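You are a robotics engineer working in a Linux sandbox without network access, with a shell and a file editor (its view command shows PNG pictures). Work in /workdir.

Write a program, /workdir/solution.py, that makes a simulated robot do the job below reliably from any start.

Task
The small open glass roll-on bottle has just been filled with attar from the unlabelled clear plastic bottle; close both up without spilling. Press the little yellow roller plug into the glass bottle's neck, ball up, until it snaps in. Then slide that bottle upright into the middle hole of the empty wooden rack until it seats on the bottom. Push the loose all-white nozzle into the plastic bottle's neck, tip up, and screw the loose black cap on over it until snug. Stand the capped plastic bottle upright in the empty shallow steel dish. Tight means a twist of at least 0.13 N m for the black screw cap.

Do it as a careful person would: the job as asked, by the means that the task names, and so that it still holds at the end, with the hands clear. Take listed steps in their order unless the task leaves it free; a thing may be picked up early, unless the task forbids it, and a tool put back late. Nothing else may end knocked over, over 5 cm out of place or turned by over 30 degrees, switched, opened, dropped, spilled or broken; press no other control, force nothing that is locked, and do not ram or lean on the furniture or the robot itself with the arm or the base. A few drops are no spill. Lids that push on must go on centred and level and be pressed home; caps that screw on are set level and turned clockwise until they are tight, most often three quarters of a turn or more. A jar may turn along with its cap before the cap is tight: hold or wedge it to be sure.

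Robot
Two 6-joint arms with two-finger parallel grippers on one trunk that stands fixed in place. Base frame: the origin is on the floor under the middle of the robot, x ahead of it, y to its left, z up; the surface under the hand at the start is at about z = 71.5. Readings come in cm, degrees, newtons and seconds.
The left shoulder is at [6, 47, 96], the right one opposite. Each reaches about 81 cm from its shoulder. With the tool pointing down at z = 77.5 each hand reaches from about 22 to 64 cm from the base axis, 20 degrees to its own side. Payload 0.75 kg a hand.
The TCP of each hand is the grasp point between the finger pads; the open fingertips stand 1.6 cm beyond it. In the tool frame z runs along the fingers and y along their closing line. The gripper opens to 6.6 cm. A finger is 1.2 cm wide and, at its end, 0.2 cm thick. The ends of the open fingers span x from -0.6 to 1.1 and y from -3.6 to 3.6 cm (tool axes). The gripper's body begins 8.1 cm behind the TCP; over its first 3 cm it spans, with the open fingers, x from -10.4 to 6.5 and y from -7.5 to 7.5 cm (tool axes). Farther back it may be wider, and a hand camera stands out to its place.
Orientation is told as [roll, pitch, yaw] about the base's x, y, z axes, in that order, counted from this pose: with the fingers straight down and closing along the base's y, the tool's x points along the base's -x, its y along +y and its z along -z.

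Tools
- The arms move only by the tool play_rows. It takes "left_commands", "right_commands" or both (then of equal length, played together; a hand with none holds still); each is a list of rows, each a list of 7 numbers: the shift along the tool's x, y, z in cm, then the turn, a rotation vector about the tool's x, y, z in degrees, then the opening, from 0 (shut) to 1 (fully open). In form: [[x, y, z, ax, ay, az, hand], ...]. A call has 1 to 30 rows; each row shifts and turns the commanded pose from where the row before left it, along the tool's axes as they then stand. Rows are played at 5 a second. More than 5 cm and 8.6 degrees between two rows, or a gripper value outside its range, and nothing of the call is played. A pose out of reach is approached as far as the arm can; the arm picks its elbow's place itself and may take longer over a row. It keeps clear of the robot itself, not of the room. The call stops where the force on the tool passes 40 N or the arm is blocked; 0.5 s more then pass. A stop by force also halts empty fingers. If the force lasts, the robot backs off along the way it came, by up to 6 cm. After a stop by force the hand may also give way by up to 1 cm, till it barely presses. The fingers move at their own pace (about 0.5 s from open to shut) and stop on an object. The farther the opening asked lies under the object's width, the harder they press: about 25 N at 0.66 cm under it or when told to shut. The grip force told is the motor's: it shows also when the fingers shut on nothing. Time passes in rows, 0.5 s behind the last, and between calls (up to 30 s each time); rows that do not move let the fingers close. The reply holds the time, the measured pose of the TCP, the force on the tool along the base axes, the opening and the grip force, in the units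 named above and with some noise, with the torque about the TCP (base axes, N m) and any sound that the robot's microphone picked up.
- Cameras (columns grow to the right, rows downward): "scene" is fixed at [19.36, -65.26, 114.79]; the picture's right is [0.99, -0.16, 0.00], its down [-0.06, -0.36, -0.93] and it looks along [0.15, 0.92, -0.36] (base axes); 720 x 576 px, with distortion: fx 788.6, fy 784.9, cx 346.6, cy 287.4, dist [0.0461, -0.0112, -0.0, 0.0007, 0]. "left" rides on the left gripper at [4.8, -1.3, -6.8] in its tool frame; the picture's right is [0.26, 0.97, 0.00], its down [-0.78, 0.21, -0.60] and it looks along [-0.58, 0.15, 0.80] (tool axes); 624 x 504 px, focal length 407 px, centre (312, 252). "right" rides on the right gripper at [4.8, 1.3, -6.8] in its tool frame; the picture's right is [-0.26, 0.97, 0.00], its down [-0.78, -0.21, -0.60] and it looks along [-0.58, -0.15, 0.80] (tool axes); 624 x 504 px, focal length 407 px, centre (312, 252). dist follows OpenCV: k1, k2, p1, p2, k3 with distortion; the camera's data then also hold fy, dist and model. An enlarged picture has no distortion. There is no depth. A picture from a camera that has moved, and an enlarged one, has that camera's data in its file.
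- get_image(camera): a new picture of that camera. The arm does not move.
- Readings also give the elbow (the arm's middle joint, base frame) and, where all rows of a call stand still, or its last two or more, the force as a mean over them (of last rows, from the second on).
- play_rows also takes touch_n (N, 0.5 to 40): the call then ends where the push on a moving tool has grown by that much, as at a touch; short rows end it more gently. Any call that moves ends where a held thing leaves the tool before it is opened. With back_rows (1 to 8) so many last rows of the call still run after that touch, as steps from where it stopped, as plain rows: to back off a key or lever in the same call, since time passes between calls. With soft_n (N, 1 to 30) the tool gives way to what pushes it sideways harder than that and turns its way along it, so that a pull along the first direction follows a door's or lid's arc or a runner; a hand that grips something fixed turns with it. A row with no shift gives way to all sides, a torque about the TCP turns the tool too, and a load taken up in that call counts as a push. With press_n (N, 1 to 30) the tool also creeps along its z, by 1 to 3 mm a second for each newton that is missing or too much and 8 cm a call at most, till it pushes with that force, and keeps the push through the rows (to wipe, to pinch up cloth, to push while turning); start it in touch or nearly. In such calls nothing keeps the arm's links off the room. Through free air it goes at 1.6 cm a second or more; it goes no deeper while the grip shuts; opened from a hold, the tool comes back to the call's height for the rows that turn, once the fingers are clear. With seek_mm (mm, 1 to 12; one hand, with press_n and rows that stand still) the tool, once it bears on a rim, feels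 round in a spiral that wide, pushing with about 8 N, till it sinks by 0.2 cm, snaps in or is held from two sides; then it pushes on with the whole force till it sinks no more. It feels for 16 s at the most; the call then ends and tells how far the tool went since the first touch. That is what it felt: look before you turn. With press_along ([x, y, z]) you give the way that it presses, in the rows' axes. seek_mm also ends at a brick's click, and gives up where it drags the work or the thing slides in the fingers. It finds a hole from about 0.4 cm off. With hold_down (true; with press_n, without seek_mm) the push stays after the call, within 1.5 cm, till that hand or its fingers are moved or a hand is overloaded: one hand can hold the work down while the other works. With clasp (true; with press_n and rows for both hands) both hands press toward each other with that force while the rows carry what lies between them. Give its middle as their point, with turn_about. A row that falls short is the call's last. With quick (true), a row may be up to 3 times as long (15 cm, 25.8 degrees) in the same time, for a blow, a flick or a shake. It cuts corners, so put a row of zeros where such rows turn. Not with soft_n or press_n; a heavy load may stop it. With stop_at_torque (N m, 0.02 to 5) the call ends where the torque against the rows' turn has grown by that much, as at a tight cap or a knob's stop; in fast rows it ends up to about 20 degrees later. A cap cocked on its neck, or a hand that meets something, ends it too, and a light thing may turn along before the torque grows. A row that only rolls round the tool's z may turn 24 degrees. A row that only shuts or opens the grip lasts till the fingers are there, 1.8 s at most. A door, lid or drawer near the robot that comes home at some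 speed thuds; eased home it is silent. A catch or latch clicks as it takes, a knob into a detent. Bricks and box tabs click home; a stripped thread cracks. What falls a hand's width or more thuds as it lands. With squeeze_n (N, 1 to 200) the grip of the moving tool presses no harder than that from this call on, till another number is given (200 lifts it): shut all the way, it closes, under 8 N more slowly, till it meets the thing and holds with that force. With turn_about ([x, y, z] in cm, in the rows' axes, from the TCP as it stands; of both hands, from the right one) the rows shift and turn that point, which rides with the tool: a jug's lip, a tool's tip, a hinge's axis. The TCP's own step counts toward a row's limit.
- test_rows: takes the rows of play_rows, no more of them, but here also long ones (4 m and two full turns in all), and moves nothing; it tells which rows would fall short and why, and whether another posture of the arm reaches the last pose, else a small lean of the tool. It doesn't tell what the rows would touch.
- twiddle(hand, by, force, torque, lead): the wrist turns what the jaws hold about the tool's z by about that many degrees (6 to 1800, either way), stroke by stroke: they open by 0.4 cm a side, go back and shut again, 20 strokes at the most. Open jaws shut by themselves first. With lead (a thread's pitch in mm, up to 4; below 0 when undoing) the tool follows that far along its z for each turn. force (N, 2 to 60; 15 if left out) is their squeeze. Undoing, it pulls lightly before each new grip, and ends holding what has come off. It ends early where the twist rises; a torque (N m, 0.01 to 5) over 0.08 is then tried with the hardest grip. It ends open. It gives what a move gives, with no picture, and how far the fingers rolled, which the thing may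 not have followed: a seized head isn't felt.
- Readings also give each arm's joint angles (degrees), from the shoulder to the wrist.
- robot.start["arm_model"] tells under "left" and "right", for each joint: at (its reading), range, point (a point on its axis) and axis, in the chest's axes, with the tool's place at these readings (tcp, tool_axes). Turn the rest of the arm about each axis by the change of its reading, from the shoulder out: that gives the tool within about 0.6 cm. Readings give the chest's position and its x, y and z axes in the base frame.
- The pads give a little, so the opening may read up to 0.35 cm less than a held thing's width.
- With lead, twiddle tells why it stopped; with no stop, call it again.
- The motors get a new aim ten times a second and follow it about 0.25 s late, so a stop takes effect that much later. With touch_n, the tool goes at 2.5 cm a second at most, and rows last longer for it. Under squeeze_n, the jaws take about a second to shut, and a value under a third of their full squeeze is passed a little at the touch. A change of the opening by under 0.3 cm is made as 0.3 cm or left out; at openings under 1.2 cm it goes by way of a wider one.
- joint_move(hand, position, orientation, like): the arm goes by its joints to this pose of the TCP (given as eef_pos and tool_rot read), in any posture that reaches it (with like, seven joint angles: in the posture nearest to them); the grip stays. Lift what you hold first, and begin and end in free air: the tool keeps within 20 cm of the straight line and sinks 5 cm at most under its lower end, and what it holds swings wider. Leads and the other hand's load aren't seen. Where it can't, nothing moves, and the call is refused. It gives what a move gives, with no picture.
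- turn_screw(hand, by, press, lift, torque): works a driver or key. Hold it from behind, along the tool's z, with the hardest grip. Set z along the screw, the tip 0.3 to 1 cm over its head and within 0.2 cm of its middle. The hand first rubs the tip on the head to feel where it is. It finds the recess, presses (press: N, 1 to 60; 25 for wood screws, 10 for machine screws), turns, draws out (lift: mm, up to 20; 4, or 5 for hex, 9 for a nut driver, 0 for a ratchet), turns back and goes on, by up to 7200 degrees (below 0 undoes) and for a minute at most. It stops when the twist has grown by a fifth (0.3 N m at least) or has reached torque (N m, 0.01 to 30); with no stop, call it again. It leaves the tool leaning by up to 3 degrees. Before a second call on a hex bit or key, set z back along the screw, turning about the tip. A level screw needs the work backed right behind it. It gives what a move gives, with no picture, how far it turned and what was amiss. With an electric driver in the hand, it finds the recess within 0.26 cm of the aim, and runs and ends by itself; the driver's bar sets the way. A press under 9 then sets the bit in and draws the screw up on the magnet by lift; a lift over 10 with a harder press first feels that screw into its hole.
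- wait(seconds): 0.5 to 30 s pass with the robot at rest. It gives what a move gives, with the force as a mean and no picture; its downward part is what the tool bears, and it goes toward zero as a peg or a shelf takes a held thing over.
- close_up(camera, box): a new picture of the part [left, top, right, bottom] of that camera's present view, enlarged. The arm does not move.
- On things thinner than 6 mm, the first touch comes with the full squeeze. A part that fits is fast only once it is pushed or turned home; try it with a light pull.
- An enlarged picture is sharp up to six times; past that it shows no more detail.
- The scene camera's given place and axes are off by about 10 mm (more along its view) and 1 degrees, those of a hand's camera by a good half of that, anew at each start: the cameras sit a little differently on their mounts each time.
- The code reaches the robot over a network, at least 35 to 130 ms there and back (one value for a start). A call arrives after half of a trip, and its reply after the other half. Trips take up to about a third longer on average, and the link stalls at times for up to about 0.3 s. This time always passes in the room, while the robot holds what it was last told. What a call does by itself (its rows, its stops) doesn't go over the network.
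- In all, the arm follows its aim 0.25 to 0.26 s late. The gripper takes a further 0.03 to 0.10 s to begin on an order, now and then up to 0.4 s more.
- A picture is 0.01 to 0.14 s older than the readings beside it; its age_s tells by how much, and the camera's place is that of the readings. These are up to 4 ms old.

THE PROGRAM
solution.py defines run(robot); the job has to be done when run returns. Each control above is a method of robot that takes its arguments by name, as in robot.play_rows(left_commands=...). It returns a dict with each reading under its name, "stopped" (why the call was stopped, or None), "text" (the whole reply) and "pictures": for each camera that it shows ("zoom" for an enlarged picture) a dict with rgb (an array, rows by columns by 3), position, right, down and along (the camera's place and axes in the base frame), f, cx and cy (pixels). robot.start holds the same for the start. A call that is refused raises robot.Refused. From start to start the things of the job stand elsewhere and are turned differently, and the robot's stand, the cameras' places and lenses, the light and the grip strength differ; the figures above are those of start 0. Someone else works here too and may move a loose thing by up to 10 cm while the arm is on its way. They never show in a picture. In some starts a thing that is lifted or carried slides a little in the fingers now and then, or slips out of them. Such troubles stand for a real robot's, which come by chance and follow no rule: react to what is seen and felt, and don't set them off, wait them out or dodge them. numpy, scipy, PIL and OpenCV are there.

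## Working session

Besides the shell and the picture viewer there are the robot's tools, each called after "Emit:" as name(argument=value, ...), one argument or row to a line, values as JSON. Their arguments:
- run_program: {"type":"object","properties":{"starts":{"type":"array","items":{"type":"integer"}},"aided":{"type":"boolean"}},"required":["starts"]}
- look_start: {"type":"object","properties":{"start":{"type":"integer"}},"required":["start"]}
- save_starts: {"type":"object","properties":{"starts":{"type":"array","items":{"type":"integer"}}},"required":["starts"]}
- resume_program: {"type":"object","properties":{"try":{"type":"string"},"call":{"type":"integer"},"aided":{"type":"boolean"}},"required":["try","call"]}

Start 0 reads:
time: 0.0
left_eef_pos: [39.05, 29.39, 102.82]
left_tool_rot: [0.3, 0.6, -0.1]
left_wrist_force: [0.6, -0.5, 0.1]
left_moment: [-0.02, -0.02, 0.0]
left_grip_width: 6.6
left_gripper_force: 0.0
left_joint angles: [28.0, 3.6, 0.0, 91.7, 0.0, 85.4, 27.9]
left_elbow: [12.9, 43.29, 125.6]
right_eef_pos: [34.8, -6.24, 96.51]
right_tool_rot: [-0.6, 0.5, 0.2]
right_wrist_force: [0.7, 0.4, -0.4]
right_moment: [0.02, 0.01, 0.02]
right_grip_width: 6.6
right_gripper_force: 0.2
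right_joint angles: [54.8, 30.3, 0.0, 64.2, 0.1, 86.2, 54.5]
right_elbow: [17.7, -30.4, 118.9]
chest position: [0.01, 0.01, 96.01]
chest axes: [[1.0, 0.0, 0.0], [0.0, 1.0, 0.0], [0.0, 0.0, 1.0]]
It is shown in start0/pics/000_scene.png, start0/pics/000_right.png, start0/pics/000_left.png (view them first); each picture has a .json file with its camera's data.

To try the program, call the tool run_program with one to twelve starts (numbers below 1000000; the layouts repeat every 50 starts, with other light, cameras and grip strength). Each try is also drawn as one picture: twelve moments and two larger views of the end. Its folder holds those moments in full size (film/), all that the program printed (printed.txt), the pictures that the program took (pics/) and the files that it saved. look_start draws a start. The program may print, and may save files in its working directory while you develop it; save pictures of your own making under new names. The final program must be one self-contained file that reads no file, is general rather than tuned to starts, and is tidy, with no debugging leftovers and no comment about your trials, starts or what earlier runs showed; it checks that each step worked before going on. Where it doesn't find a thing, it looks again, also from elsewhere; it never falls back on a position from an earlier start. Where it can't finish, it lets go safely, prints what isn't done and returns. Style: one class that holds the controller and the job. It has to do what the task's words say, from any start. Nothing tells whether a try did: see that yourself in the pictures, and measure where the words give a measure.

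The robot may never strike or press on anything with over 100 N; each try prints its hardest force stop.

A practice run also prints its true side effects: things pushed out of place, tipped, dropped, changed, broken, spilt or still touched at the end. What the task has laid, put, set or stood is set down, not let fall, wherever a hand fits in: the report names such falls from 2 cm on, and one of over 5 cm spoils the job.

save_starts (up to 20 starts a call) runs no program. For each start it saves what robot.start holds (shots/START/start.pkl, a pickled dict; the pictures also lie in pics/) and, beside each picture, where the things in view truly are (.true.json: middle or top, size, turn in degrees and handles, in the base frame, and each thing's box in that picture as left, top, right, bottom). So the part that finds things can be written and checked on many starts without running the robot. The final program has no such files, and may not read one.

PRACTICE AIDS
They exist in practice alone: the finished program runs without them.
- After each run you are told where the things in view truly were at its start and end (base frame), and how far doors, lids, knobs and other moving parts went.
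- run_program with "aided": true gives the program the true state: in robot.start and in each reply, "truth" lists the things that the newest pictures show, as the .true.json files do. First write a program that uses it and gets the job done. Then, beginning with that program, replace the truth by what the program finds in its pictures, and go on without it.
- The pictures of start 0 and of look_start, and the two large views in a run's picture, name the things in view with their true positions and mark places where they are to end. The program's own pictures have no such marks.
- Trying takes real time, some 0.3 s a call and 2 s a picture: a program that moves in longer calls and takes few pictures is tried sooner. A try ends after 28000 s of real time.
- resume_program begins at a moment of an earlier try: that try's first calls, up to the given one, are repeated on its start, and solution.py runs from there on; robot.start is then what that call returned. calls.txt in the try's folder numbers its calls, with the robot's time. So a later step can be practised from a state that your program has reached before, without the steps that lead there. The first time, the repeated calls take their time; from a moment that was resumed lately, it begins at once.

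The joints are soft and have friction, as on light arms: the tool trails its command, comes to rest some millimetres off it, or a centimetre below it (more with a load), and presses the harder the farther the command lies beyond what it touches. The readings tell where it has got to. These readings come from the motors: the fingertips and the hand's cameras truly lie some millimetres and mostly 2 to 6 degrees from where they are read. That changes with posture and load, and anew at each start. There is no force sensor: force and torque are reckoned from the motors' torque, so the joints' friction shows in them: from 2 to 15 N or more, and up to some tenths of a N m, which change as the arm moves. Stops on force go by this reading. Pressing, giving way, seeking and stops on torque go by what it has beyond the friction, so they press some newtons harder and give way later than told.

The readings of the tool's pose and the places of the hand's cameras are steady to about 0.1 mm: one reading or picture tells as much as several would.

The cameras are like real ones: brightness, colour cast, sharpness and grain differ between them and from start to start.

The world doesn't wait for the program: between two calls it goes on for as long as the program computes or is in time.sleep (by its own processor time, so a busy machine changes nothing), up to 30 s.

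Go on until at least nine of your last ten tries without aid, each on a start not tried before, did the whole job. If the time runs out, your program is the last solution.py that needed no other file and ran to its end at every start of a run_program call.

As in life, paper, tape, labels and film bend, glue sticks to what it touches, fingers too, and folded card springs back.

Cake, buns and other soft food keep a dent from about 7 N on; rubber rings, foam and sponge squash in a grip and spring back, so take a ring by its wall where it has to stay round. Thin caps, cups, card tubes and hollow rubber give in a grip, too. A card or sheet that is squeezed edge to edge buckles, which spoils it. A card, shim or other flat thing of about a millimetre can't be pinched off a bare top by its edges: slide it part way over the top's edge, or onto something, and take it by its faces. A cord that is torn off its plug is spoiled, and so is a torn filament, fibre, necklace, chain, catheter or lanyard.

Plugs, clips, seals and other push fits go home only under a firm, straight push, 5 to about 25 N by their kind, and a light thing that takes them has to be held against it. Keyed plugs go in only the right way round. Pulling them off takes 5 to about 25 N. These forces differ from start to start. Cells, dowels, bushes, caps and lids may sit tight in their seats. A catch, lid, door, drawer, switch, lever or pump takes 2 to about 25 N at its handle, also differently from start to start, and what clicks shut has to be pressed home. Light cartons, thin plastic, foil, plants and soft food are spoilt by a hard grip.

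```bash
cd /workdir && ls -laR . | head -50 && cat start0/pics/*.json && nproc && free -g && python3 -c "import cv2, scipy, numpy; print(cv2.__version__, scipy.__version__, numpy.__version__)"; python3 --version; pip list 2>/dev/null
```

```text
.:
total 16
drwxr-xr-x  4 agent agent 4096 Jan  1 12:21 .
drwxr-xr-x 22 root  root  4096 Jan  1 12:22 ..
drwxr-xr-x  2 agent agent 4096 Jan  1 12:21 pics
drwxr-xr-x  3 agent agent 4096 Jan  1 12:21 start0

./pics:
total 8
drwxr-xr-x 2 agent agent 4096 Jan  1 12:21 .
drwxr-xr-x 4 agent agent 4096 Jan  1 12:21 ..

./start0:
total 12
drwxr-xr-x 3 agent agent 4096 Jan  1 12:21 .
drwxr-xr-x 4 agent agent 4096 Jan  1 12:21 ..
drwxr-xr-x 2 agent agent 4096 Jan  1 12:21 pics

./start0/pics:
total 1480
drwxr-xr-x 2 agent agent   4096 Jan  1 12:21 .
drwxr-xr-x 3 agent agent   4096 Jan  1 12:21 ..
-rw-r--r-- 1 agent agent    195 Jan  1  1970 000_left.json
-rw-r--r-- 1 agent agent 488832 Jan  1  1970 000_left.png
-rw-r--r-- 1 agent agent    196 Jan  1  1970 000_right.json
-rw-r--r-- 1 agent agent 413879 Jan  1  1970 000_right.png
-rw-r--r-- 1 agent agent    272 Jan  1  1970 000_scene.json
-rw-r--r-- 1 agent agent 583353 Jan  1  1970 000_scene.png
{"position": [34.38, 28.17, 109.58], "right": [-0.2546, 0.967, 0.0076], "down": [0.7817, 0.2012, 0.5903], "along": [0.5694, 0.1563, -0.8071], "f": 407.1, "cx": 312.0, "cy": 252.0, "age_s": 0.043}{"position": [30.14, -4.95, 103.37], "right": [0.2534, 0.9673, -0.0126], "down": [0.7809, -0.1968, 0.5929], "along": [0.5711, -0.16, -0.8052], "f": 407.1, "cx": 312.0, "cy": 252.0, "age_s": 0.044}{"position": [19.36, -65.26, 114.79], "right": [0.9868, -0.1619, 0.0], "down": [-0.0583, -0.3552, -0.933], "along": [0.1511, 0.9207, -0.3599], "f": 788.6, "cx": 346.6, "cy": 287.4, "fy": 784.9, "dist": [0.0461, -0.0112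, -0.0, 0.0007, 0], "model": "radial", "age_s": 0.084}2
               total        used        free      shared  buff/cache   available
Mem:               3           0           3           0           0           3
Swap:              0           0           0
4.12.0 1.16.1 2.3.5
Python 3.13.15
```

View /workdir/start0/pics/000_scene.png

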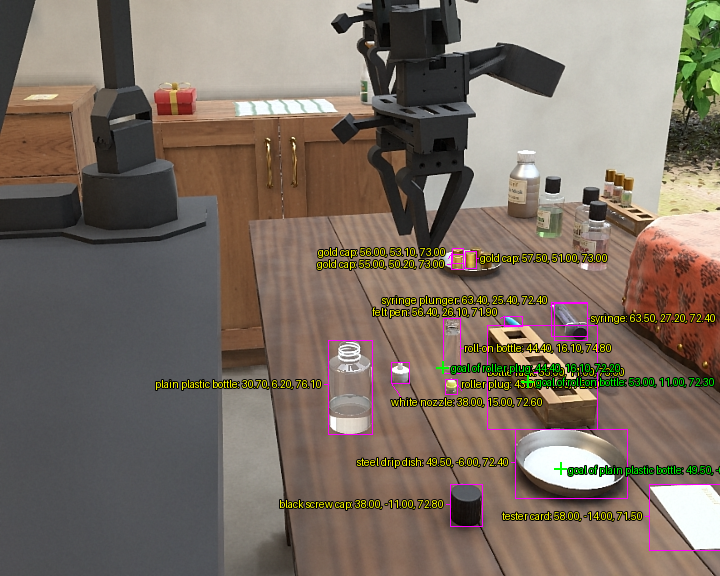

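View /workdir/start0/pics/000_right.png

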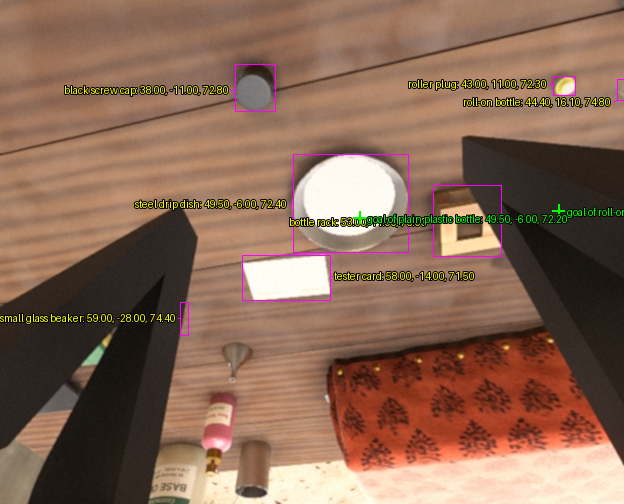

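View /workdir/start0/pics/000_left.png

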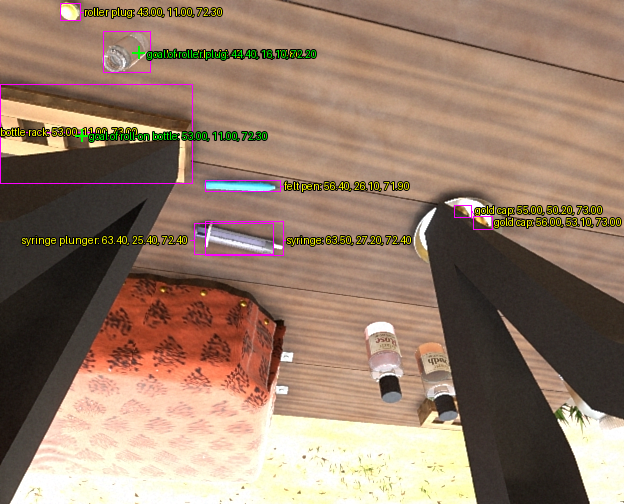

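Emit:
save_starts(
  starts=[0,1,2,3,4,5,6,7,8,9,10,11,12,13,14,15,16,17,18,19],
)

```text
shots/0: start.pkl, pics/000_scene.true.json, pics/000_right.true.json, pics/000_left.true.json
shots/1: start.pkl, pics/000_scene.true.json, pics/000_right.true.json, pics/000_left.true.json
shots/2: start.pkl, pics/000_scene.true.json, pics/000_right.true.json, pics/000_left.true.json
shots/3: start.pkl, pics/000_scene.true.json, pics/000_right.true.json, pics/000_left.true.json
shots/4: start.pkl, pics/000_scene.true.json, pics/000_right.true.json, pics/000_left.true.json
shots/5: start.pkl, pics/000_scene.true.json, pics/000_right.true.json, pics/000_left.true.json
shots/6: start.pkl, pics/000_scene.true.json, pics/000_right.true.json, pics/000_left.true.json
shots/7: start.pkl, pics/000_scene.true.json, pics/000_right.true.json, pics/000_left.true.json
shots/8: start.pkl, pics/000_scene.true.json, pics/000_right.true.json, pics/000_left.true.json
shots/9: start.pkl, pics/000_scene.true.json, pics/000_right.true.json, pics/000_left.true.json
shots/10: start.pkl, pics/000_scene.true.json, pics/000_right.true.json, pics/000_left.true.json
shots/11: start.pkl, pics/000_scene.true.json, pics/000_right.true.json, pics/000_left.true.json
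shots/12: start.pkl, pics/000_scene.true.json, pics/000_right.true.json, pics/000_left.true.json
shots/13: start.pkl, pics/000_scene.true.json, pics/000_right.true.json, pics/000_left.true.json
shots/14: start.pkl, pics/000_scene.true.json, pics/000_right.true.json, pics/000_left.true.json
shots/15: start.pkl, pics/000_scene.true.json, pics/000_right.true.json, pics/000_left.true.json
shots/16: start.pkl, pics/000_scene.true.json, pics/000_right.true.json, pics/000_left.true.json
shots/17: start.pkl, pics/000_scene.true.json, pics/000_right.true.json, pics/000_left.true.json
shots/18: start.pkl, pics/000_scene.true.json, pics/000_right.true.json, pics/000_left.true.json
shots/19: start.pkl, pics/000_scene.true.json, pics/000_right.true.json, pics/000_left.true.json
```

```bash
cd /workdir && ls -R shots/0 && cat shots/0/pics/000_scene.true.json && python3 -c "
import pickle
d=pickle.load(open('shots/0/start.pkl','rb'))
for k,v in d.items():
    if k=='pictures':
        for c,p in v.items(): print(c,{a:(b if a!='rgb' else b.shape) for a,b in p.items()})
    else: print(k,':',v)
"
```

```text
shots/0:
pics
start.pkl

shots/0/pics:
000_left.json
000_left.png
000_left.true.json
000_right.json
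000_right.png
000_right.true.json
000_scene.json
000_scene.png
000_scene.true.json
{"time_s": 0.0, "things": [{"name": "roller plug", "centre": [43.0, 11.0, 72.3], "size": [1.2, 1.2, 1.6], "yaw": -90.0, "tilt": 0, "foot_top_z": [71.5, 73.1], "box": [445, 379, 457, 394]}, {"name": "roll-on bottle", "centre": [44.4, 16.1, 74.8], "size": [1.8, 1.8, 6.6], "yaw": 35.0, "tilt": 0, "foot_top_z": [71.5, 78.1], "box": [443, 318, 460, 373]}, {"name": "third rack hole", "top": [53.0, 11.0, 72.3], "size": [2.2, 2.2], "yaw": -90.0}, {"name": "plain plastic bottle", "centre": [30.7, 6.2, 76.1], "size": [4.6, 4.6, 9.2], "yaw": 74.0, "tilt": 0, "foot_top_z": [71.5, 80.6], "box": [328, 340, 372, 434]}, {"name": "steel drip dish", "centre": [49.5, -6.0, 72.4], "size": [10.0, 10.0, 1.7], "yaw": -90.0, "tilt": 0, "foot_top_z": [71.5, 73.2], "box": [515, 429, 627, 498]}, {"name": "black screw cap", "centre": [38.0, -11.0, 72.8], "size": [2.6, 2.6, 2.6], "yaw": -90.0, "tilt": 0, "foot_top_z": [71.5, 74.1], "box": [450, 484, 482, 526]}, {"name": "white nozzle", "centre": [38.0, 15.0, 72.6], "size": [2.0, 2.0, 2.2], "yaw": -90.0, "tilt": 0, "foot_top_z": [71.5, 73.6], "box": [391, 362, 409, 383]}, {"name": "bottle rack", "centre": [53.0, 11.0, 73.0], "size": [19.2, 5.2, 3.1], "yaw": -90.0, "tilt": 0, "foot_top_z": [71.5, 74.6], "box": [487, 325, 597, 429]}, {"name": "tester card", "centre": [58.0, -14.0, 71.5], "size": [8.5, 5.5, 0.1], "yaw": -95.0, "tilt": 0, "foot_top_z": [71.5, 71.6], "box": [649, 484, 724, 550]}, {"name": "felt pen", "centre": [56.4, 26.1, 71.9], "size": [0.9, 0.8, 7.8], "yaw": 8.0, "tilt": 90, "foot_top_z": [71.4, 72.5], "box": [504, 316, 522, 326]}, {"name": "syringe", "centre": [63.5, 27.2, 72.4], "size": [1.8, 2.9, 8.6], "yaw": -96.0, "tilt": 90, "foot_top_z": [71.4, 73.3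], "box": [551, 302, 587, 336]}, {"name": "syringe plunger", "centre": [63.4, 25.4, 72.4], "handles": [[63.0, 21.6, 72.4]], "moves": "slides", "axis": [-0.1, -0.99, 0.01], "now": -0.0, "shut_open": [0.0, 5.8], "box": [554, 303, 587, 340]}, {"name": "gold cap", "centre": [55.0, 50.2, 73.0], "size": [1.8, 1.8, 2.2], "yaw": -90.0, "tilt": 0, "foot_top_z": [71.9, 74.1], "box": [451, 254, 463, 269]}, {"name": "small glass beaker", "centre": [59.0, -28.0, 74.4], "size": [4.4, 4.4, 5.9], "yaw": -90.0, "tilt": 0, "foot_top_z": [71.5, 77.4]}, {"name": "gold cap", "centre": [57.5, 51.0, 73.0], "size": [1.8, 1.8, 2.2], "yaw": -90.0, "tilt": 0, "foot_top_z": [71.9, 74.1], "box": [465, 251, 476, 268]}, {"name": "gold cap", "centre": [56.0, 53.1, 73.0], "size": [1.8, 1.8, 2.2], "yaw": -90.0, "tilt": 0, "foot_top_z": [71.9, 74.1], "box": [452, 248, 463, 263]}]}stopped : None
text : time: 0.0
left_eef_pos: [39.05, 29.39, 102.82]
left_tool_rot: [0.3, 0.6, -0.1]
left_wrist_force: [0.6, -0.5, 0.1]
left_moment: [-0.02, -0.02, 0.0]
left_grip_width: 6.6
left_gripper_force: 0.0
left_joint angles: [28.0, 3.6, 0.0, 91.7, 0.0, 85.4, 27.9]
left_elbow: [12.9, 43.29, 125.6]
right_eef_pos: [34.8, -6.24, 96.51]
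right_tool_rot: [-0.6, 0.5, 0.2]
right_wrist_force: [0.7, 0.4, -0.4]
right_moment: [0.02, 0.01, 0.02]
right_grip_width: 6.6
right_gripper_force: 0.2
right_joint angles: [54.8, 30.3, 0.0, 64.2, 0.1, 86.2, 54.5]
right_elbow: [17.7, -30.4, 118.9]
chest position: [0.01, 0.01, 96.01]
chest axes: [[1.0, 0.0, 0.0], [0.0, 1.0, 0.0], [0.0, 0.0, 1.0]]
time : 0.0
left_eef_pos : [39.05, 29.39, 102.82]
left_tool_rot : [0.3, 0.6, -0.1]
left_wrist_force : [0.6, -0.5, 0.1]
left_moment : [-0.02, -0.02, 0.0]
left_grip_width : 6.6
left_gripper_force : 0.0
left_joint angles : [28.0, 3.6, 0.0, 91.7, 0.0, 85.4, 27.9]
left_elbow : [12.9, 43.29, 125.6]
right_eef_pos : [34.8, -6.24, 96.51]
right_tool_rot : [-0.6, 0.5, 0.2]
right_wrist_force : [0.7, 0.4, -0.4]
right_moment : [0.02, 0.01, 0.02]
right_grip_width : 6.6
right_gripper_force : 0.2
right_joint angles : [54.8, 30.3, 0.0, 64.2, 0.1, 86.2, 54.5]
right_elbow : [17.7, -30.4, 118.9]
chest position : [0.01, 0.01, 96.01]
chest axes : [[1.0, 0.0, 0.0], [0.0, 1.0, 0.0], [0.0, 0.0, 1.0]]
scene {'position': array([ 19.36, -65.26, 114.79]), 'right': array([ 0.9868, -0.1619,  0.    ]), 'down': array([-0.0583, -0.3552, -0.933 ]), 'along': array([ 0.1511,  0.9207, -0.3599]), 'f': 788.6, 'cx': 346.6, 'cy': 287.4, 'fy': 784.9, 'dist': array([ 0.0461, -0.0112, -0.    ,  0.0007,  0.    ]), 'model': 'radial', 'age_s': 0.084, 'rgb': (576, 720, 3)}
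right {'position': array([ 30.14,  -4.95, 103.37]), 'right': array([ 0.2534,  0.9673, -0.0126]), 'down': array([ 0.7809, -0.1968,  0.5929]), 'along': array([ 0.5711, -0.16  , -0.8052]), 'f': 407.1, 'cx': 312.0, 'cy': 252.0, 'age_s': 0.044, 'rgb': (504, 624, 3)}
left {'position': array([ 34.38,  28.17, 109.58]), 'right': array([-0.2546,  0.967 ,  0.0076]), 'down': array([0.7817, 0.2012, 0.5903]), 'along': array([ 0.5694,  0.1563, -0.8071]), 'f': 407.1, 'cx': 312.0, 'cy': 252.0, 'age_s': 0.043, 'rgb': (504, 624, 3)}
arm_model : {'left': {'at': [28.04, 3.57, 0.0, 91.72, 0.0, 85.42, 27.94], 'range': [[-175.0, 175.0], [-104.0, 70.0], [0.0, 0.0], [2.0, 178.0], [-175.0, 175.0], [-105.0, 126.0], [-175.0, 175.0]], 'point': [[6.0, 47.0, -4.8], [6.0, 47.0, 0.0], [6.0, 47.0, 0.0], [12.89, 43.33, 29.57], [30.47, 33.97, 27.73], [39.26, 29.28, 26.81], [39.15, 29.35, 16.33]], 'axis': [[0.0, 0.0, -1.0], [0.4701, 0.8826, 0.0], [0.0, 0.0, 0.0], [0.4701, 0.8826, 0.0], [-0.8789, 0.4681, 0.0922], [0.4701, 0.8826, 0.0], [0.0109, -0.0058, 0.9999]], 'slides': [False, False, False, False, False, False, False], 'tcp': [39.05, 29.4, 6.83], 'tool_axes': [[-0.9999, 0.001, 0.0101], [0.0011, 1.0, 0.0058], [-0.0101, 0.0058, -0.9999]]}, 'right': {'at': [54.76, 30.33, 0.0, 64.23, 0.08, 86.22, 54.54], 'range': [[-175.0, 175.0], [-104.0, 70.0], [0.0, 0.0], [2.0, 178.0], [-175.0, 175.0], [-105.0, 126.0], [-175.0, 175.0]], 'point': [[6.0, -47.0, -4.81], [6.0, -47.0, 0.0], [6.0, -47.0, 0.0], [17.71, -30.43, 22.89], [29.21, -14.14, 21.29], [34.96, -6.0, 20.5], [34.87, -6.11, 10.02]], 'axis': [[0.0, 0.0, 1.0], [-0.8168, 0.577, 0.0], [0.0, 0.0, 0.0], [-0.8168, 0.577, 0.0], [0.5751, 0.8142, -0.0796], [-0.8167, 0.5771, 0.0015], [-0.0091, -0.0104, -0.9999]], 'slides': [False, False, False, False, False, False, False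], 'tcp': [34.79, -6.21, 0.52], 'tool_axes': [[-1.0, -0.0029, 0.0084], [-0.003, 0.9999, -0.0104], [-0.0083, -0.0104, -0.9999]]}}
```

Emit:
save_starts(
  starts=[20,21,22,23,24,25,26,27,28,29,30,31,32,33,34,35,36,37,38,39],
)

```text
shots/20: start.pkl, pics/000_scene.true.json, pics/000_right.true.json, pics/000_left.true.json
shots/21: start.pkl, pics/000_scene.true.json, pics/000_right.true.json, pics/000_left.true.json
shots/22: start.pkl, pics/000_scene.true.json, pics/000_right.true.json, pics/000_left.true.json
shots/23: start.pkl, pics/000_scene.true.json, pics/000_right.true.json, pics/000_left.true.json
shots/24: start.pkl, pics/000_scene.true.json, pics/000_right.true.json, pics/000_left.true.json
shots/25: start.pkl, pics/000_scene.true.json, pics/000_right.true.json, pics/000_left.true.json
shots/26: start.pkl, pics/000_scene.true.json, pics/000_right.true.json, pics/000_left.true.json
shots/27: start.pkl, pics/000_scene.true.json, pics/000_right.true.json, pics/000_left.true.json
shots/28: start.pkl, pics/000_scene.true.json, pics/000_right.true.json, pics/000_left.true.json
shots/29: start.pkl, pics/000_scene.true.json, pics/000_right.true.json, pics/000_left.true.json
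shots/30: start.pkl, pics/000_scene.true.json, pics/000_right.true.json, pics/000_left.true.json
shots/31: start.pkl, pics/000_scene.true.json, pics/000_right.true.json, pics/000_left.true.json
shots/32: start.pkl, pics/000_scene.true.json, pics/000_right.true.json, pics/000_left.true.json
shots/33: start.pkl, pics/000_scene.true.json, pics/000_right.true.json, pics/000_left.true.json
shots/34: start.pkl, pics/000_scene.true.json, pics/000_right.true.json, pics/000_left.true.json
shots/35: start.pkl, pics/000_scene.true.json, pics/000_right.true.json, pics/000_left.true.json
shots/36: start.pkl, pics/000_scene.true.json, pics/000_right.true.json, pics/000_left.true.json
shots/37: start.pkl, pics/000_scene.true.json, pics/000_right.true.json, pics/000_left.true.json
shots/38: start.pkl, pics/000_scene.true.json, pics/000_right.true.json, pics/000_left.true.json
shots/39: start.pkl, pics/000_scene.true.json, pics/000_right.true.json, pics/000_left.true.json
```

```bash
cd /workdir && cat > tab.py <<'E'
import json,pickle,glob,sys
names=['roller plug','roll-on bottle','plain plastic bottle','white nozzle','black screw cap','steel drip dish','bottle rack']
for s in range(int(sys.argv[1]),int(sys.argv[2])):
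    d=pickle.load(open(f'shots/{s}/start.pkl','rb'))
    t=json.load(open(f'shots/{s}/pics/000_scene.true.json'))['things']
    T={x['name']:x for x in t}
    print(s,'L',d['left_eef_pos'],'R',d['right_eef_pos'],'cam',d['pictures']['scene']['position'], d['pictures']['scene']['f'])
    print('   ',' | '.join(f"{n.split()[-2][:4]} {T[n]['centre']} {T[n]['size']} {T[n]['yaw'] if n=='bottle rack' else ''}{'' if 'box' in T[n] else 'NOBOX'}" if n in T else n+' ???' for n in names))
    print('   ',[x['name'] for x in t if x['name'] not in names])
E
python3 tab.py 0 20
```

```text
0 L [39.05, 29.39, 102.82] R [34.8, -6.24, 96.51] cam [ 19.36 -65.26 114.79] 788.6
    roll [43.0, 11.0, 72.3] [1.2, 1.2, 1.6]  | roll [44.4, 16.1, 74.8] [1.8, 1.8, 6.6]  | plas [30.7, 6.2, 76.1] [4.6, 4.6, 9.2]  | whit [38.0, 15.0, 72.6] [2.0, 2.0, 2.2]  | scre [38.0, -11.0, 72.8] [2.6, 2.6, 2.6]  | drip [49.5, -6.0, 72.4] [10.0, 10.0, 1.7]  | bott [53.0, 11.0, 73.0] [19.2, 5.2, 3.1] -90.0
    ['third rack hole', 'tester card', 'felt pen', 'syringe', 'syringe plunger', 'gold cap', 'small glass beaker', 'gold cap', 'gold cap']
1 L [32.3, 14.53, 106.09] R [30.9, -17.28, 107.66] cam [101.77  22.19 108.96] 744.5
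    roll [43.0, 6.0, 72.3] [1.2, 1.2, 1.6]  | roll [30.8, 6.5, 74.8] [1.8, 1.8, 6.6]  | plas [32.1, -10.5, 76.1] [4.6, 4.6, 9.2]  | whit [38.0, 10.0, 72.6] [2.0, 2.0, 2.2]  | scre [38.0, -16.0, 72.8] [2.6, 2.6, 2.6]  | drip [49.2, -13.9, 72.4] [10.0, 10.0, 1.7]  | bott [53.0, 6.0, 73.0] [19.2, 5.2, 3.1] -90.0
    ['third rack hole', 'felt pen']
2 L [26.71, 11.35, 106.5] R [34.11, -9.64, 103.4] cam [-22.1   52.32 116.54] 788.6
    roll [38.0, 11.0, 72.3] [1.2, 1.2, 1.6]  | roll [31.4, 4.3, 74.8] [1.8, 1.8, 6.6]  | plas [28.3, -2.3, 76.1] [4.6, 4.6, 9.2]  | whit [33.0, 15.0, 72.6] [2.0, 2.0, 2.2]  | scre [33.0, -11.0, 72.8] [2.6, 2.6, 2.6]  | drip [44.1, -6.0, 72.4] [10.0, 10.0, 1.7]  | bott [48.0, 11.0, 73.0] [19.2, 5.2, 3.1] -90.0
    ['third rack hole', 'tester card', 'small glass beaker', 'small steel funnel']
3 L [34.07, 9.82, 102.76] R [35.83, -21.5, 98.93] cam [ 16.4  -77.3  101.87] 788.6
    roll [38.0, 6.0, 72.3] [1.2, 1.2, 1.6]  | roll [29.1, -11.7, 74.8] [1.8, 1.8, 6.6]  | plas [30.0, 0.8, 76.1] [4.6, 4.6, 9.2]  | whit [33.0, 10.0, 72.6] [2.0, 2.0, 2.2]  | scre [33.0, -16.0, 72.8] [2.6, 2.6, 2.6]  | drip [44.5, -11.0, 72.4] [10.0, 10.0, 1.7]  | bott [48.0, 6.0, 73.0] [19.2, 5.2, 3.1] -90.0
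    ['third rack hole', 'small glass beaker', 'tester card', 'felt pen', 'small steel funnel', 'sponge', 'syringe plunger', 'syringe', 'atomiser button']
4 L [28.55, 5.19, 105.02] R [35.31, -22.41, 107.82] cam [ 66.73 -64.08 108.09] 754.6
    roll [38.0, 6.0, 72.3] [1.2, 1.2, 1.6]  | roll [29.4, -10.9, 74.8] [1.8, 1.8, 6.6]  | plas [35.5, -10.7, 76.1] [4.6, 4.6, 9.2]  | whit [33.0, 10.0, 72.6] [2.0, 2.0, 2.2]  | scre [33.0, -16.0, 72.8] [2.6, 2.6, 2.6]  | drip [44.5, -11.0, 72.4] [10.0, 10.0, 1.7]  | bott [48.0, 6.0, 73.0] [19.2, 5.2, 3.1] -90.0
    ['third rack hole', 'small glass beaker', 'tester card', 'felt pen']
5 L [26.8, 11.17, 106.95] R [33.45, -11.5, 98.67] cam [-16.79  52.23 107.57] 788.6
    roll [38.0, 11.0, 72.3] [1.2, 1.2, 1.6]  | roll [34.5, 5.8, 74.8] [1.8, 1.8, 6.6]  | plas [41.1, -15.8, 76.1] [4.6, 4.6, 9.2]  | whit [33.0, 15.0, 72.6] [2.0, 2.0, 2.2]  | scre [33.0, -11.0, 72.8] [2.6, 2.6, 2.6]  | drip [44.5, -6.0, 72.4] [10.0, 10.0, 1.7]  | bott [48.0, 11.0, 73.0] [19.2, 5.2, 3.1] -90.0
    ['third rack hole', 'tester card', 'small glass beaker', 'small steel funnel', 'sponge']
6 L [26.08, 12.81, 107.45] R [26.76, -11.19, 107.72] cam [ 82.08  48.29 110.15] 694.3
    roll [38.0, 16.0, 72.3] [1.2, 1.2, 1.6]  | roll [41.3, 7.1, 74.8] [1.8, 1.8, 6.6]  | plas [31.4, -12.8, 76.1] [4.6, 4.6, 9.2]  | whit [33.0, 20.0, 72.6] [2.0, 2.0, 2.2]  | scre [33.0, -6.0, 72.8] [2.6, 2.6, 2.6]  | drip [44.5, -1.0, 72.4] [10.0, 10.0, 1.7]  | bott [48.0, 16.0, 73.0] [19.2, 5.2, 3.1] -90.0
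    ['third rack hole', 'small glass beaker', 'tester card']
7 L [26.56, 11.65, 108.14] R [37.31, -18.67, 99.9] cam [ 85.47  37.11 113.81] 698.1
    roll [38.0, 11.0, 72.3] [1.2, 1.2, 1.6]  | roll [40.8, 2.6, 74.8] [1.8, 1.8, 6.6]  | plas [25.7, -9.4, 76.1] [4.6, 4.6, 9.2]  | whit [33.0, 15.0, 72.6] [2.0, 2.0, 2.2]  | scre [33.0, -11.0, 72.8] [2.6, 2.6, 2.6]  | drip [44.5, -6.0, 72.4] [10.0, 10.0, 1.7]  | bott [48.0, 11.0, 73.0] [19.2, 5.2, 3.1] -90.0
    ['third rack hole', 'small glass beaker', 'tester card', 'small steel funnel', 'sponge', 'atomiser button', 'tester card']
8 L [32.17, 14.83, 105.09] R [33.43, -11.69, 105.03] cam [109.03   2.   103.82] 737.9
    roll [48.0, 11.0, 72.3] [1.2, 1.2, 1.6]  | roll [35.5, 8.8, 74.8] [1.8, 1.8, 6.6]  | plas [31.8, -7.1, 76.1] [4.6, 4.6, 9.2]  | whit [43.0, 15.0, 72.6] [2.0, 2.0, 2.2]  | scre [43.0, -11.0, 72.8] [2.6, 2.6, 2.6]  | drip [54.5, -6.0, 72.4] [10.0, 10.0, 1.7]  | bott [58.0, 11.0, 73.0] [19.2, 5.2, 3.1] -90.0
    ['third rack hole', 'tester card']
9 L [32.25, 14.58, 104.28] R [32.42, -14.25, 103.62] cam [104.42  -1.93 112.4 ] 745.0
    roll [43.0, 6.0, 72.3] [1.2, 1.2, 1.6]  | roll [30.9, -7.5, 74.8] [1.8, 1.8, 6.6]  | plas [35.1, -1.5, 76.1] [4.6, 4.6, 9.2]  | whit [38.0, 10.0, 72.6] [2.0, 2.0, 2.2]  | scre [38.0, -16.0, 72.8] [2.6, 2.6, 2.6]  | drip [48.9, -13.4, 72.4] [10.0, 10.0, 1.7]  | bott [53.0, 6.0, 73.0] [19.2, 5.2, 3.1] -90.0
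    ['third rack hole', 'felt pen', 'tester card', 'small glass beaker']
10 L [35.72, 27.22, 108.69] R [34.94, -5.55, 96.59] cam [ 70.78  65.33 110.51] 778.8
    roll [38.0, 16.0, 72.3] [1.2, 1.2, 1.6]  | roll [33.2, 14.2, 74.8] [1.8, 1.8, 6.6]  | plas [26.3, -7.6, 76.1] [4.6, 4.6, 9.2]  | whit [33.0, 20.0, 72.6] [2.0, 2.0, 2.2]  | scre [33.0, -6.0, 72.8] [2.6, 2.6, 2.6]  | drip [44.5, -1.0, 72.4] [10.0, 10.0, 1.7]  | bott [48.0, 16.0, 73.0] [19.2, 5.2, 3.1] -90.0
    ['third rack hole', 'tester card', 'small glass beaker', 'small steel funnel', 'felt pen', 'syringe plunger', 'syringe', 'sponge']
11 L [36.43, 36.71, 106.31] R [28.92, -1.83, 103.72] cam [ 88.71  53.87 116.33] 788.6
    roll [38.0, 16.0, 72.3] [1.2, 1.2, 1.6]  | roll [33.5, 13.5, 74.8] [1.8, 1.8, 6.6]  | plas [25.3, 10.5, 76.1] [4.6, 4.6, 9.2]  | whit [33.0, 20.0, 72.6] [2.0, 2.0, 2.2]  | scre [33.0, -6.0, 72.8] [2.6, 2.6, 2.6]  | drip [44.5, -1.0, 72.4] [10.0, 10.0, 1.7]  | bott [48.0, 16.0, 73.0] [19.2, 5.2, 3.1] -90.0
    ['third rack hole', 'felt pen', 'gold cap', 'tester card', 'syringe', 'syringe plunger', 'gold cap', 'gold cap', 'gold cap']
12 L [39.65, 13.14, 96.61] R [32.55, -13.82, 101.92] cam [ 95.4   -8.98 114.45] 730.3
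    roll [38.0, 11.0, 72.3] [1.2, 1.2, 1.6]  | roll [38.1, 2.7, 74.8] [1.8, 1.8, 6.6]  | plas [24.5, -11.1, 76.1] [4.6, 4.6, 9.2]  | whit [33.0, 15.0, 72.6] [2.0, 2.0, 2.2]  | scre [33.0, -11.0, 72.8] [2.6, 2.6, 2.6]  | drip [44.5, -6.0, 72.4] [10.0, 10.0, 1.7]  | bott [48.0, 11.0, 73.0] [19.2, 5.2, 3.1] -90.0
    ['third rack hole', 'felt pen', 'syringe plunger', 'syringe', 'tester card', 'small glass beaker', 'small steel funnel']
13 L [32.87, 13.24, 100.01] R [37.27, -18.9, 98.87] cam [ 97.73  -7.23 118.61] 740.6
    roll [38.0, 6.0, 72.3] [1.2, 1.2, 1.6]  | roll [25.8, -4.0, 74.8] [1.8, 1.8, 6.6]  | plas [34.1, -6.8, 76.1] [4.6, 4.6, 9.2]  | whit [33.0, 10.0, 72.6] [2.0, 2.0, 2.2]  | scre [33.0, -16.0, 72.8] [2.6, 2.6, 2.6]  | drip [44.3, -16.3, 72.4] [10.0, 10.0, 1.7]  | bott [48.0, 6.0, 73.0] [19.2, 5.2, 3.1] -90.0
    ['third rack hole', 'tester card', 'small glass beaker', 'felt pen', 'syringe plunger', 'syringe', 'small steel funnel', 'atomiser button']
14 L [36.57, 20.33, 102.06] R [34.71, -6.86, 96.62] cam [ 83.21  55.8  111.96] 755.0
    roll [43.0, 16.0, 72.3] [1.2, 1.2, 1.6]  | roll [44.2, 9.2, 74.8] [1.8, 1.8, 6.6]  | plas [27.7, -3.0, 76.1] [4.6, 4.6, 9.2]  | whit [38.0, 20.0, 72.6] [2.0, 2.0, 2.2]  | scre [38.0, -6.0, 72.8] [2.6, 2.6, 2.6]  | drip [49.5, -1.0, 72.4] [10.0, 10.0, 1.7]  | bott [53.0, 16.0, 73.0] [19.2, 5.2, 3.1] -90.0
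    ['third rack hole', 'tester card', 'small glass beaker', 'felt pen', 'syringe plunger', 'syringe', 'small steel funnel']
15 L [37.23, 19.05, 102.61] R [31.58, -16.01, 105.04] cam [ 68.15 -60.26 110.42] 712.0
    roll [38.0, 6.0, 72.3] [1.2, 1.2, 1.6]  | roll [24.8, 11.9, 74.8] [1.8, 1.8, 6.6]  | plas [26.4, -4.5, 76.1] [4.6, 4.6, 9.2]  | whit [33.0, 10.0, 72.6] [2.0, 2.0, 2.2]  | scre [33.0, -16.0, 72.8] [2.6, 2.6, 2.6]  | drip [44.5, -11.0, 72.4] [10.0, 10.0, 1.7]  | bott [48.0, 6.0, 73.0] [19.2, 5.2, 3.1] -90.0
    ['third rack hole', 'felt pen', 'syringe plunger', 'syringe', 'tester card', 'gold cap', 'small glass beaker', 'gold cap', 'gold cap']
16 L [36.13, 21.02, 102.1] R [32.48, -14.01, 102.18] cam [100.   -17.38 112.12] 716.9
    roll [38.0, 11.0, 72.3] [1.2, 1.2, 1.6]  | roll [20.6, -2.3, 74.8] [1.8, 1.8, 6.6]  | plas [26.4, 6.7, 76.1] [4.6, 4.6, 9.2]  | whit [33.0, 15.0, 72.6] [2.0, 2.0, 2.2]  | scre [33.0, -11.0, 72.8] [2.6, 2.6, 2.6]  | drip [43.6, -16.5, 72.4] [10.0, 10.0, 1.7]  | bott [48.0, 11.0, 73.0] [19.2, 5.2, 3.1] -90.0
    ['third rack hole', 'felt pen', 'tester card', 'syringe plunger', 'syringe', 'small glass beaker', 'small steel funnel']
17 L [31.3, 16.58, 108.57] R [34.86, -6.02, 96.52] cam [ 86.72  47.35 121.08] 717.8
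    roll [43.0, 16.0, 72.3] [1.2, 1.2, 1.6]  | roll [29.3, 0.2, 74.8] [1.8, 1.8, 6.6]  | plas [40.3, 8.7, 76.1] [4.6, 4.6, 9.2]  | whit [38.0, 20.0, 72.6] [2.0, 2.0, 2.2]  | scre [38.0, -6.0, 72.8] [2.6, 2.6, 2.6]  | drip [49.5, -1.0, 72.4] [10.0, 10.0, 1.7]  | bott [53.0, 16.0, 73.0] [19.2, 5.2, 3.1] -90.0
    ['third rack hole', 'tester card', 'small glass beaker', 'small steel funnel']
18 L [27.31, 9.84, 108.08] R [31.93, -15.27, 102.56] cam [ 84.85  46.49 111.31] 707.3
    roll [43.0, 11.0, 72.3] [1.2, 1.2, 1.6]  | roll [45.2, 1.6, 74.8] [1.8, 1.8, 6.6]  | plas [29.7, -13.1, 76.1] [4.6, 4.6, 9.2]  | whit [38.0, 15.0, 72.6] [2.0, 2.0, 2.2]  | scre [38.0, -11.0, 72.8] [2.6, 2.6, 2.6]  | drip [49.5, -6.0, 72.4] [10.0, 10.0, 1.7]  | bott [53.0, 11.0, 73.0] [19.2, 5.2, 3.1] -90.0
    ['third rack hole', 'tester card', 'small glass beaker']
19 L [33.45, 11.74, 102.31] R [34.14, -24.24, 108.38] cam [ 97.9    6.73 117.48] 731.5
    roll [38.0, 6.0, 72.3] [1.2, 1.2, 1.6]  | roll [31.9, 4.8, 74.8] [1.8, 1.8, 6.6]  | plas [25.5, -16.0, 76.1] [4.6, 4.6, 9.2]  | whit [33.0, 10.0, 72.6] [2.0, 2.0, 2.2]  | scre [33.0, -16.0, 72.8] [2.6, 2.6, 2.6]  | drip [43.6, -19.6, 72.4] [10.0, 10.0, 1.7]  | bott [48.0, 6.0, 73.0] [19.2, 5.2, 3.1] -90.0
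    ['third rack hole', 'felt pen', 'small glass beaker', 'syringe plunger', 'syringe', 'tester card']
```

Emit:
save_starts(
  starts=[40,41,42,43,44,45,46,47,48,49],
)

```text
shots/40: start.pkl, pics/000_scene.true.json, pics/000_right.true.json, pics/000_left.true.json
shots/41: start.pkl, pics/000_scene.true.json, pics/000_right.true.json, pics/000_left.true.json
shots/42: start.pkl, pics/000_scene.true.json, pics/000_right.true.json, pics/000_left.true.json
shots/43: start.pkl, pics/000_scene.true.json, pics/000_right.true.json, pics/000_left.true.json
shots/44: start.pkl, pics/000_scene.true.json, pics/000_right.true.json, pics/000_left.true.json
shots/45: start.pkl, pics/000_scene.true.json, pics/000_right.true.json, pics/000_left.true.json
shots/46: start.pkl, pics/000_scene.true.json, pics/000_right.true.json, pics/000_left.true.json
shots/47: start.pkl, pics/000_scene.true.json, pics/000_right.true.json, pics/000_left.true.json
shots/48: start.pkl, pics/000_scene.true.json, pics/000_right.true.json, pics/000_left.true.json
shots/49: start.pkl, pics/000_scene.true.json, pics/000_right.true.json, pics/000_left.true.json
```

```bash
cd /workdir && cat > tab.py <<'E'
import json,pickle,glob,sys
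names=['roller plug','roll-on bottle','plain plastic bottle','white nozzle','black screw cap','steel drip dish','bottle rack']
for s in range(int(sys.argv[1]),int(sys.argv[2])):
    d=pickle.load(open(f'shots/{s}/start.pkl','rb'))
    t=json.load(open(f'shots/{s}/pics/000_scene.true.json'))['things']
    T={x['name']:x for x in t}
    print(s,' | '.join(f"{n.split()[-2][:4]} {T[n]['centre'][0]},{T[n]['centre'][1]}{' '+str(T[n]['yaw']) if n=='bottle rack' else ''}{'' if 'box' in T[n] else 'NOBOX'}" if n in T else n+' ???' for n in names), T['roller plug']['foot_top_z'], d['chest position'])
E
python3 tab.py 20 40
python3 - <<'E'
from PIL import Image
ims=[Image.open(f'/workdir/shots/{s}/pics/000_scene.png') for s in range(1,7)]
W=Image.new('RGB',(720*3,576*2))
for i,im in enumerate(ims): W.paste(im,(720*(i%3),576*(i//3)))
W.save('/workdir/m1.png')
E
```

```text
20 roll 43.0,16.0 | roll 30.7,14.8 | plas 45.4,-11.8 | whit 38.0,20.0 | scre 38.0,-6.0 | drip 49.5,-1.0 | bott 53.0,16.0 -90.0 [71.5, 73.1] [-0.01, 0.0, 96.0]
21 roll 38.0,11.0 | roll 29.8,4.6 | plas 33.0,-17.7 | whit 33.0,15.0 | scre 33.0,-11.0 | drip 44.5,-6.0 | bott 48.0,11.0 -90.0 [71.5, 73.1] [0.02, -0.0, 95.99]
22 roll 38.0,11.0 | roll 25.8,18.0 | plas 30.8,1.6 | whit 33.0,15.0 | scre 33.0,-11.0 | drip 44.5,-6.0 | bott 48.0,11.0 -90.0 [71.5, 73.1] [0.03, -0.0, 96.01]
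23 roll 38.0,16.0 | roll 29.5,11.3 | plas 30.3,2.8 | whit 33.0,20.0 | scre 33.0,-6.0 | drip 44.5,-1.0 | bott 48.0,16.0 -90.0 [71.5, 73.1] [0.01, 0.0, 96.0]
24 roll 43.0,11.0 | roll 33.1,-5.6 | plas 31.5,-13.9 | whit 38.0,15.0 | scre 38.0,-11.0 | drip 49.5,-6.0 | bott 53.0,11.0 -90.0 [71.5, 73.1] [-0.01, 0.01, 96.0]
25 roll 38.0,16.0 | roll 27.8,12.5 | plas 27.2,5.6 | whit 33.0,20.0 | scre 33.0,-6.0 | drip 44.5,-1.0 | bott 48.0,16.0 -90.0 [71.5, 73.1] [0.03, 0.0, 95.99]
26 roll 38.0,6.0 | roll 24.6,10.4 | plas 35.6,0.7 | whit 33.0,10.0 | scre 33.0,-16.0 | drip 44.5,-11.0 | bott 48.0,6.0 -90.0 [71.5, 73.1] [0.01, -0.0, 96.02]
27 roll 43.0,11.0 | roll 26.2,5.9 | plas 36.4,-0.9 | whit 38.0,15.0 | scre 38.0,-11.0 | drip 49.1,-6.2 | bott 53.0,11.0 -90.0 [71.5, 73.1] [-0.01, 0.01, 95.99]
28 roll 43.0,6.0 | roll 37.8,-2.9 | plas 45.5,-1.5 | whit 38.0,10.0 | scre 38.0,-16.0 | drip 49.5,-11.0 | bott 53.0,6.0 -90.0 [71.5, 73.1] [0.01, -0.03, 96.02]
29 roll 38.0,11.0 | roll 36.9,17.5 | plas 35.7,6.2 | whit 33.0,15.0 | scre 33.0,-11.0 | drip 43.8,-10.7 | bott 48.0,11.0 -90.0 [71.5, 73.1] [-0.0, 0.01, 96.0]
30 roll 38.0,16.0 | roll 35.0,13.2 | plas 30.7,4.6 | whit 33.0,20.0 | scre 33.0,-6.0 | drip 43.5,-4.8 | bott 48.0,16.0 -90.0 [71.5, 73.1] [0.01, -0.0, 96.02]
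31 roll 43.0,16.0 | roll 33.7,19.1 | plas 38.0,2.2 | whit 38.0,20.0 | scre 38.0,-6.0 | drip 49.5,-1.0 | bott 53.0,16.0 -90.0 [71.5, 73.1] [-0.01, 0.01, 95.99]
32 roll 38.0,11.0 | roll 24.9,1.5 | plas 31.1,-17.4 | whit 33.0,15.0 | scre 33.0,-11.0 | drip 44.5,-6.0 | bott 48.0,11.0 -90.0 [71.5, 73.1] [0.0, 0.0, 95.99]
33 roll 38.0,11.0 | roll 33.5,6.3 | plas 25.6,3.4 | whit 33.0,15.0 | scre 33.0,-11.0 | drip 44.5,-6.0 | bott 48.0,11.0 -90.0 [71.5, 73.1] [0.01, -0.01, 95.99]
34 roll 38.0,16.0 | roll 31.2,3.2 | plas 23.4,4.0 | whit 33.0,20.0 | scre 33.0,-6.0 | drip 44.5,-1.0 | bott 48.0,16.0 -90.0 [71.5, 73.1] [-0.0, -0.01, 96.0]
35 roll 43.0,6.0 | roll 37.0,5.4 | plas 40.5,-22.1 | whit 38.0,10.0 | scre 38.0,-16.0 | drip 49.5,-11.0 | bott 53.0,6.0 -90.0 [71.5, 73.1] [0.0, -0.01, 96.0]
36 roll 38.0,11.0 | roll 35.2,5.9 | plas 22.8,1.1 | whit 33.0,15.0 | scre 33.0,-11.0 | drip 43.9,-16.7 | bott 48.0,11.0 -90.0 [71.5, 73.1] [-0.01, -0.0, 96.0]
37 roll 43.0,11.0 | roll 28.1,1.5 | plas 35.0,6.1 | whit 38.0,15.0 | scre 38.0,-11.0 | drip 49.5,-6.0 | bott 53.0,11.0 -90.0 [71.5, 73.1] [-0.01, 0.01, 96.0]
38 roll 38.0,16.0 | roll 28.2,13.7 | plas 27.5,2.4 | whit 33.0,20.0 | scre 33.0,-6.0 | drip 44.5,-1.0 | bott 48.0,16.0 -90.0 [71.5, 73.1] [0.0, 0.01, 96.01]
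39 roll 48.0,11.0 | roll 30.7,-2.2 | plas 37.0,-3.5 | whit 43.0,15.0 | scre 43.0,-11.0 | drip 54.5,-6.0 | bott 58.0,11.0 -90.0 [71.5, 73.1] [0.01, 0.0, 96.01]
```

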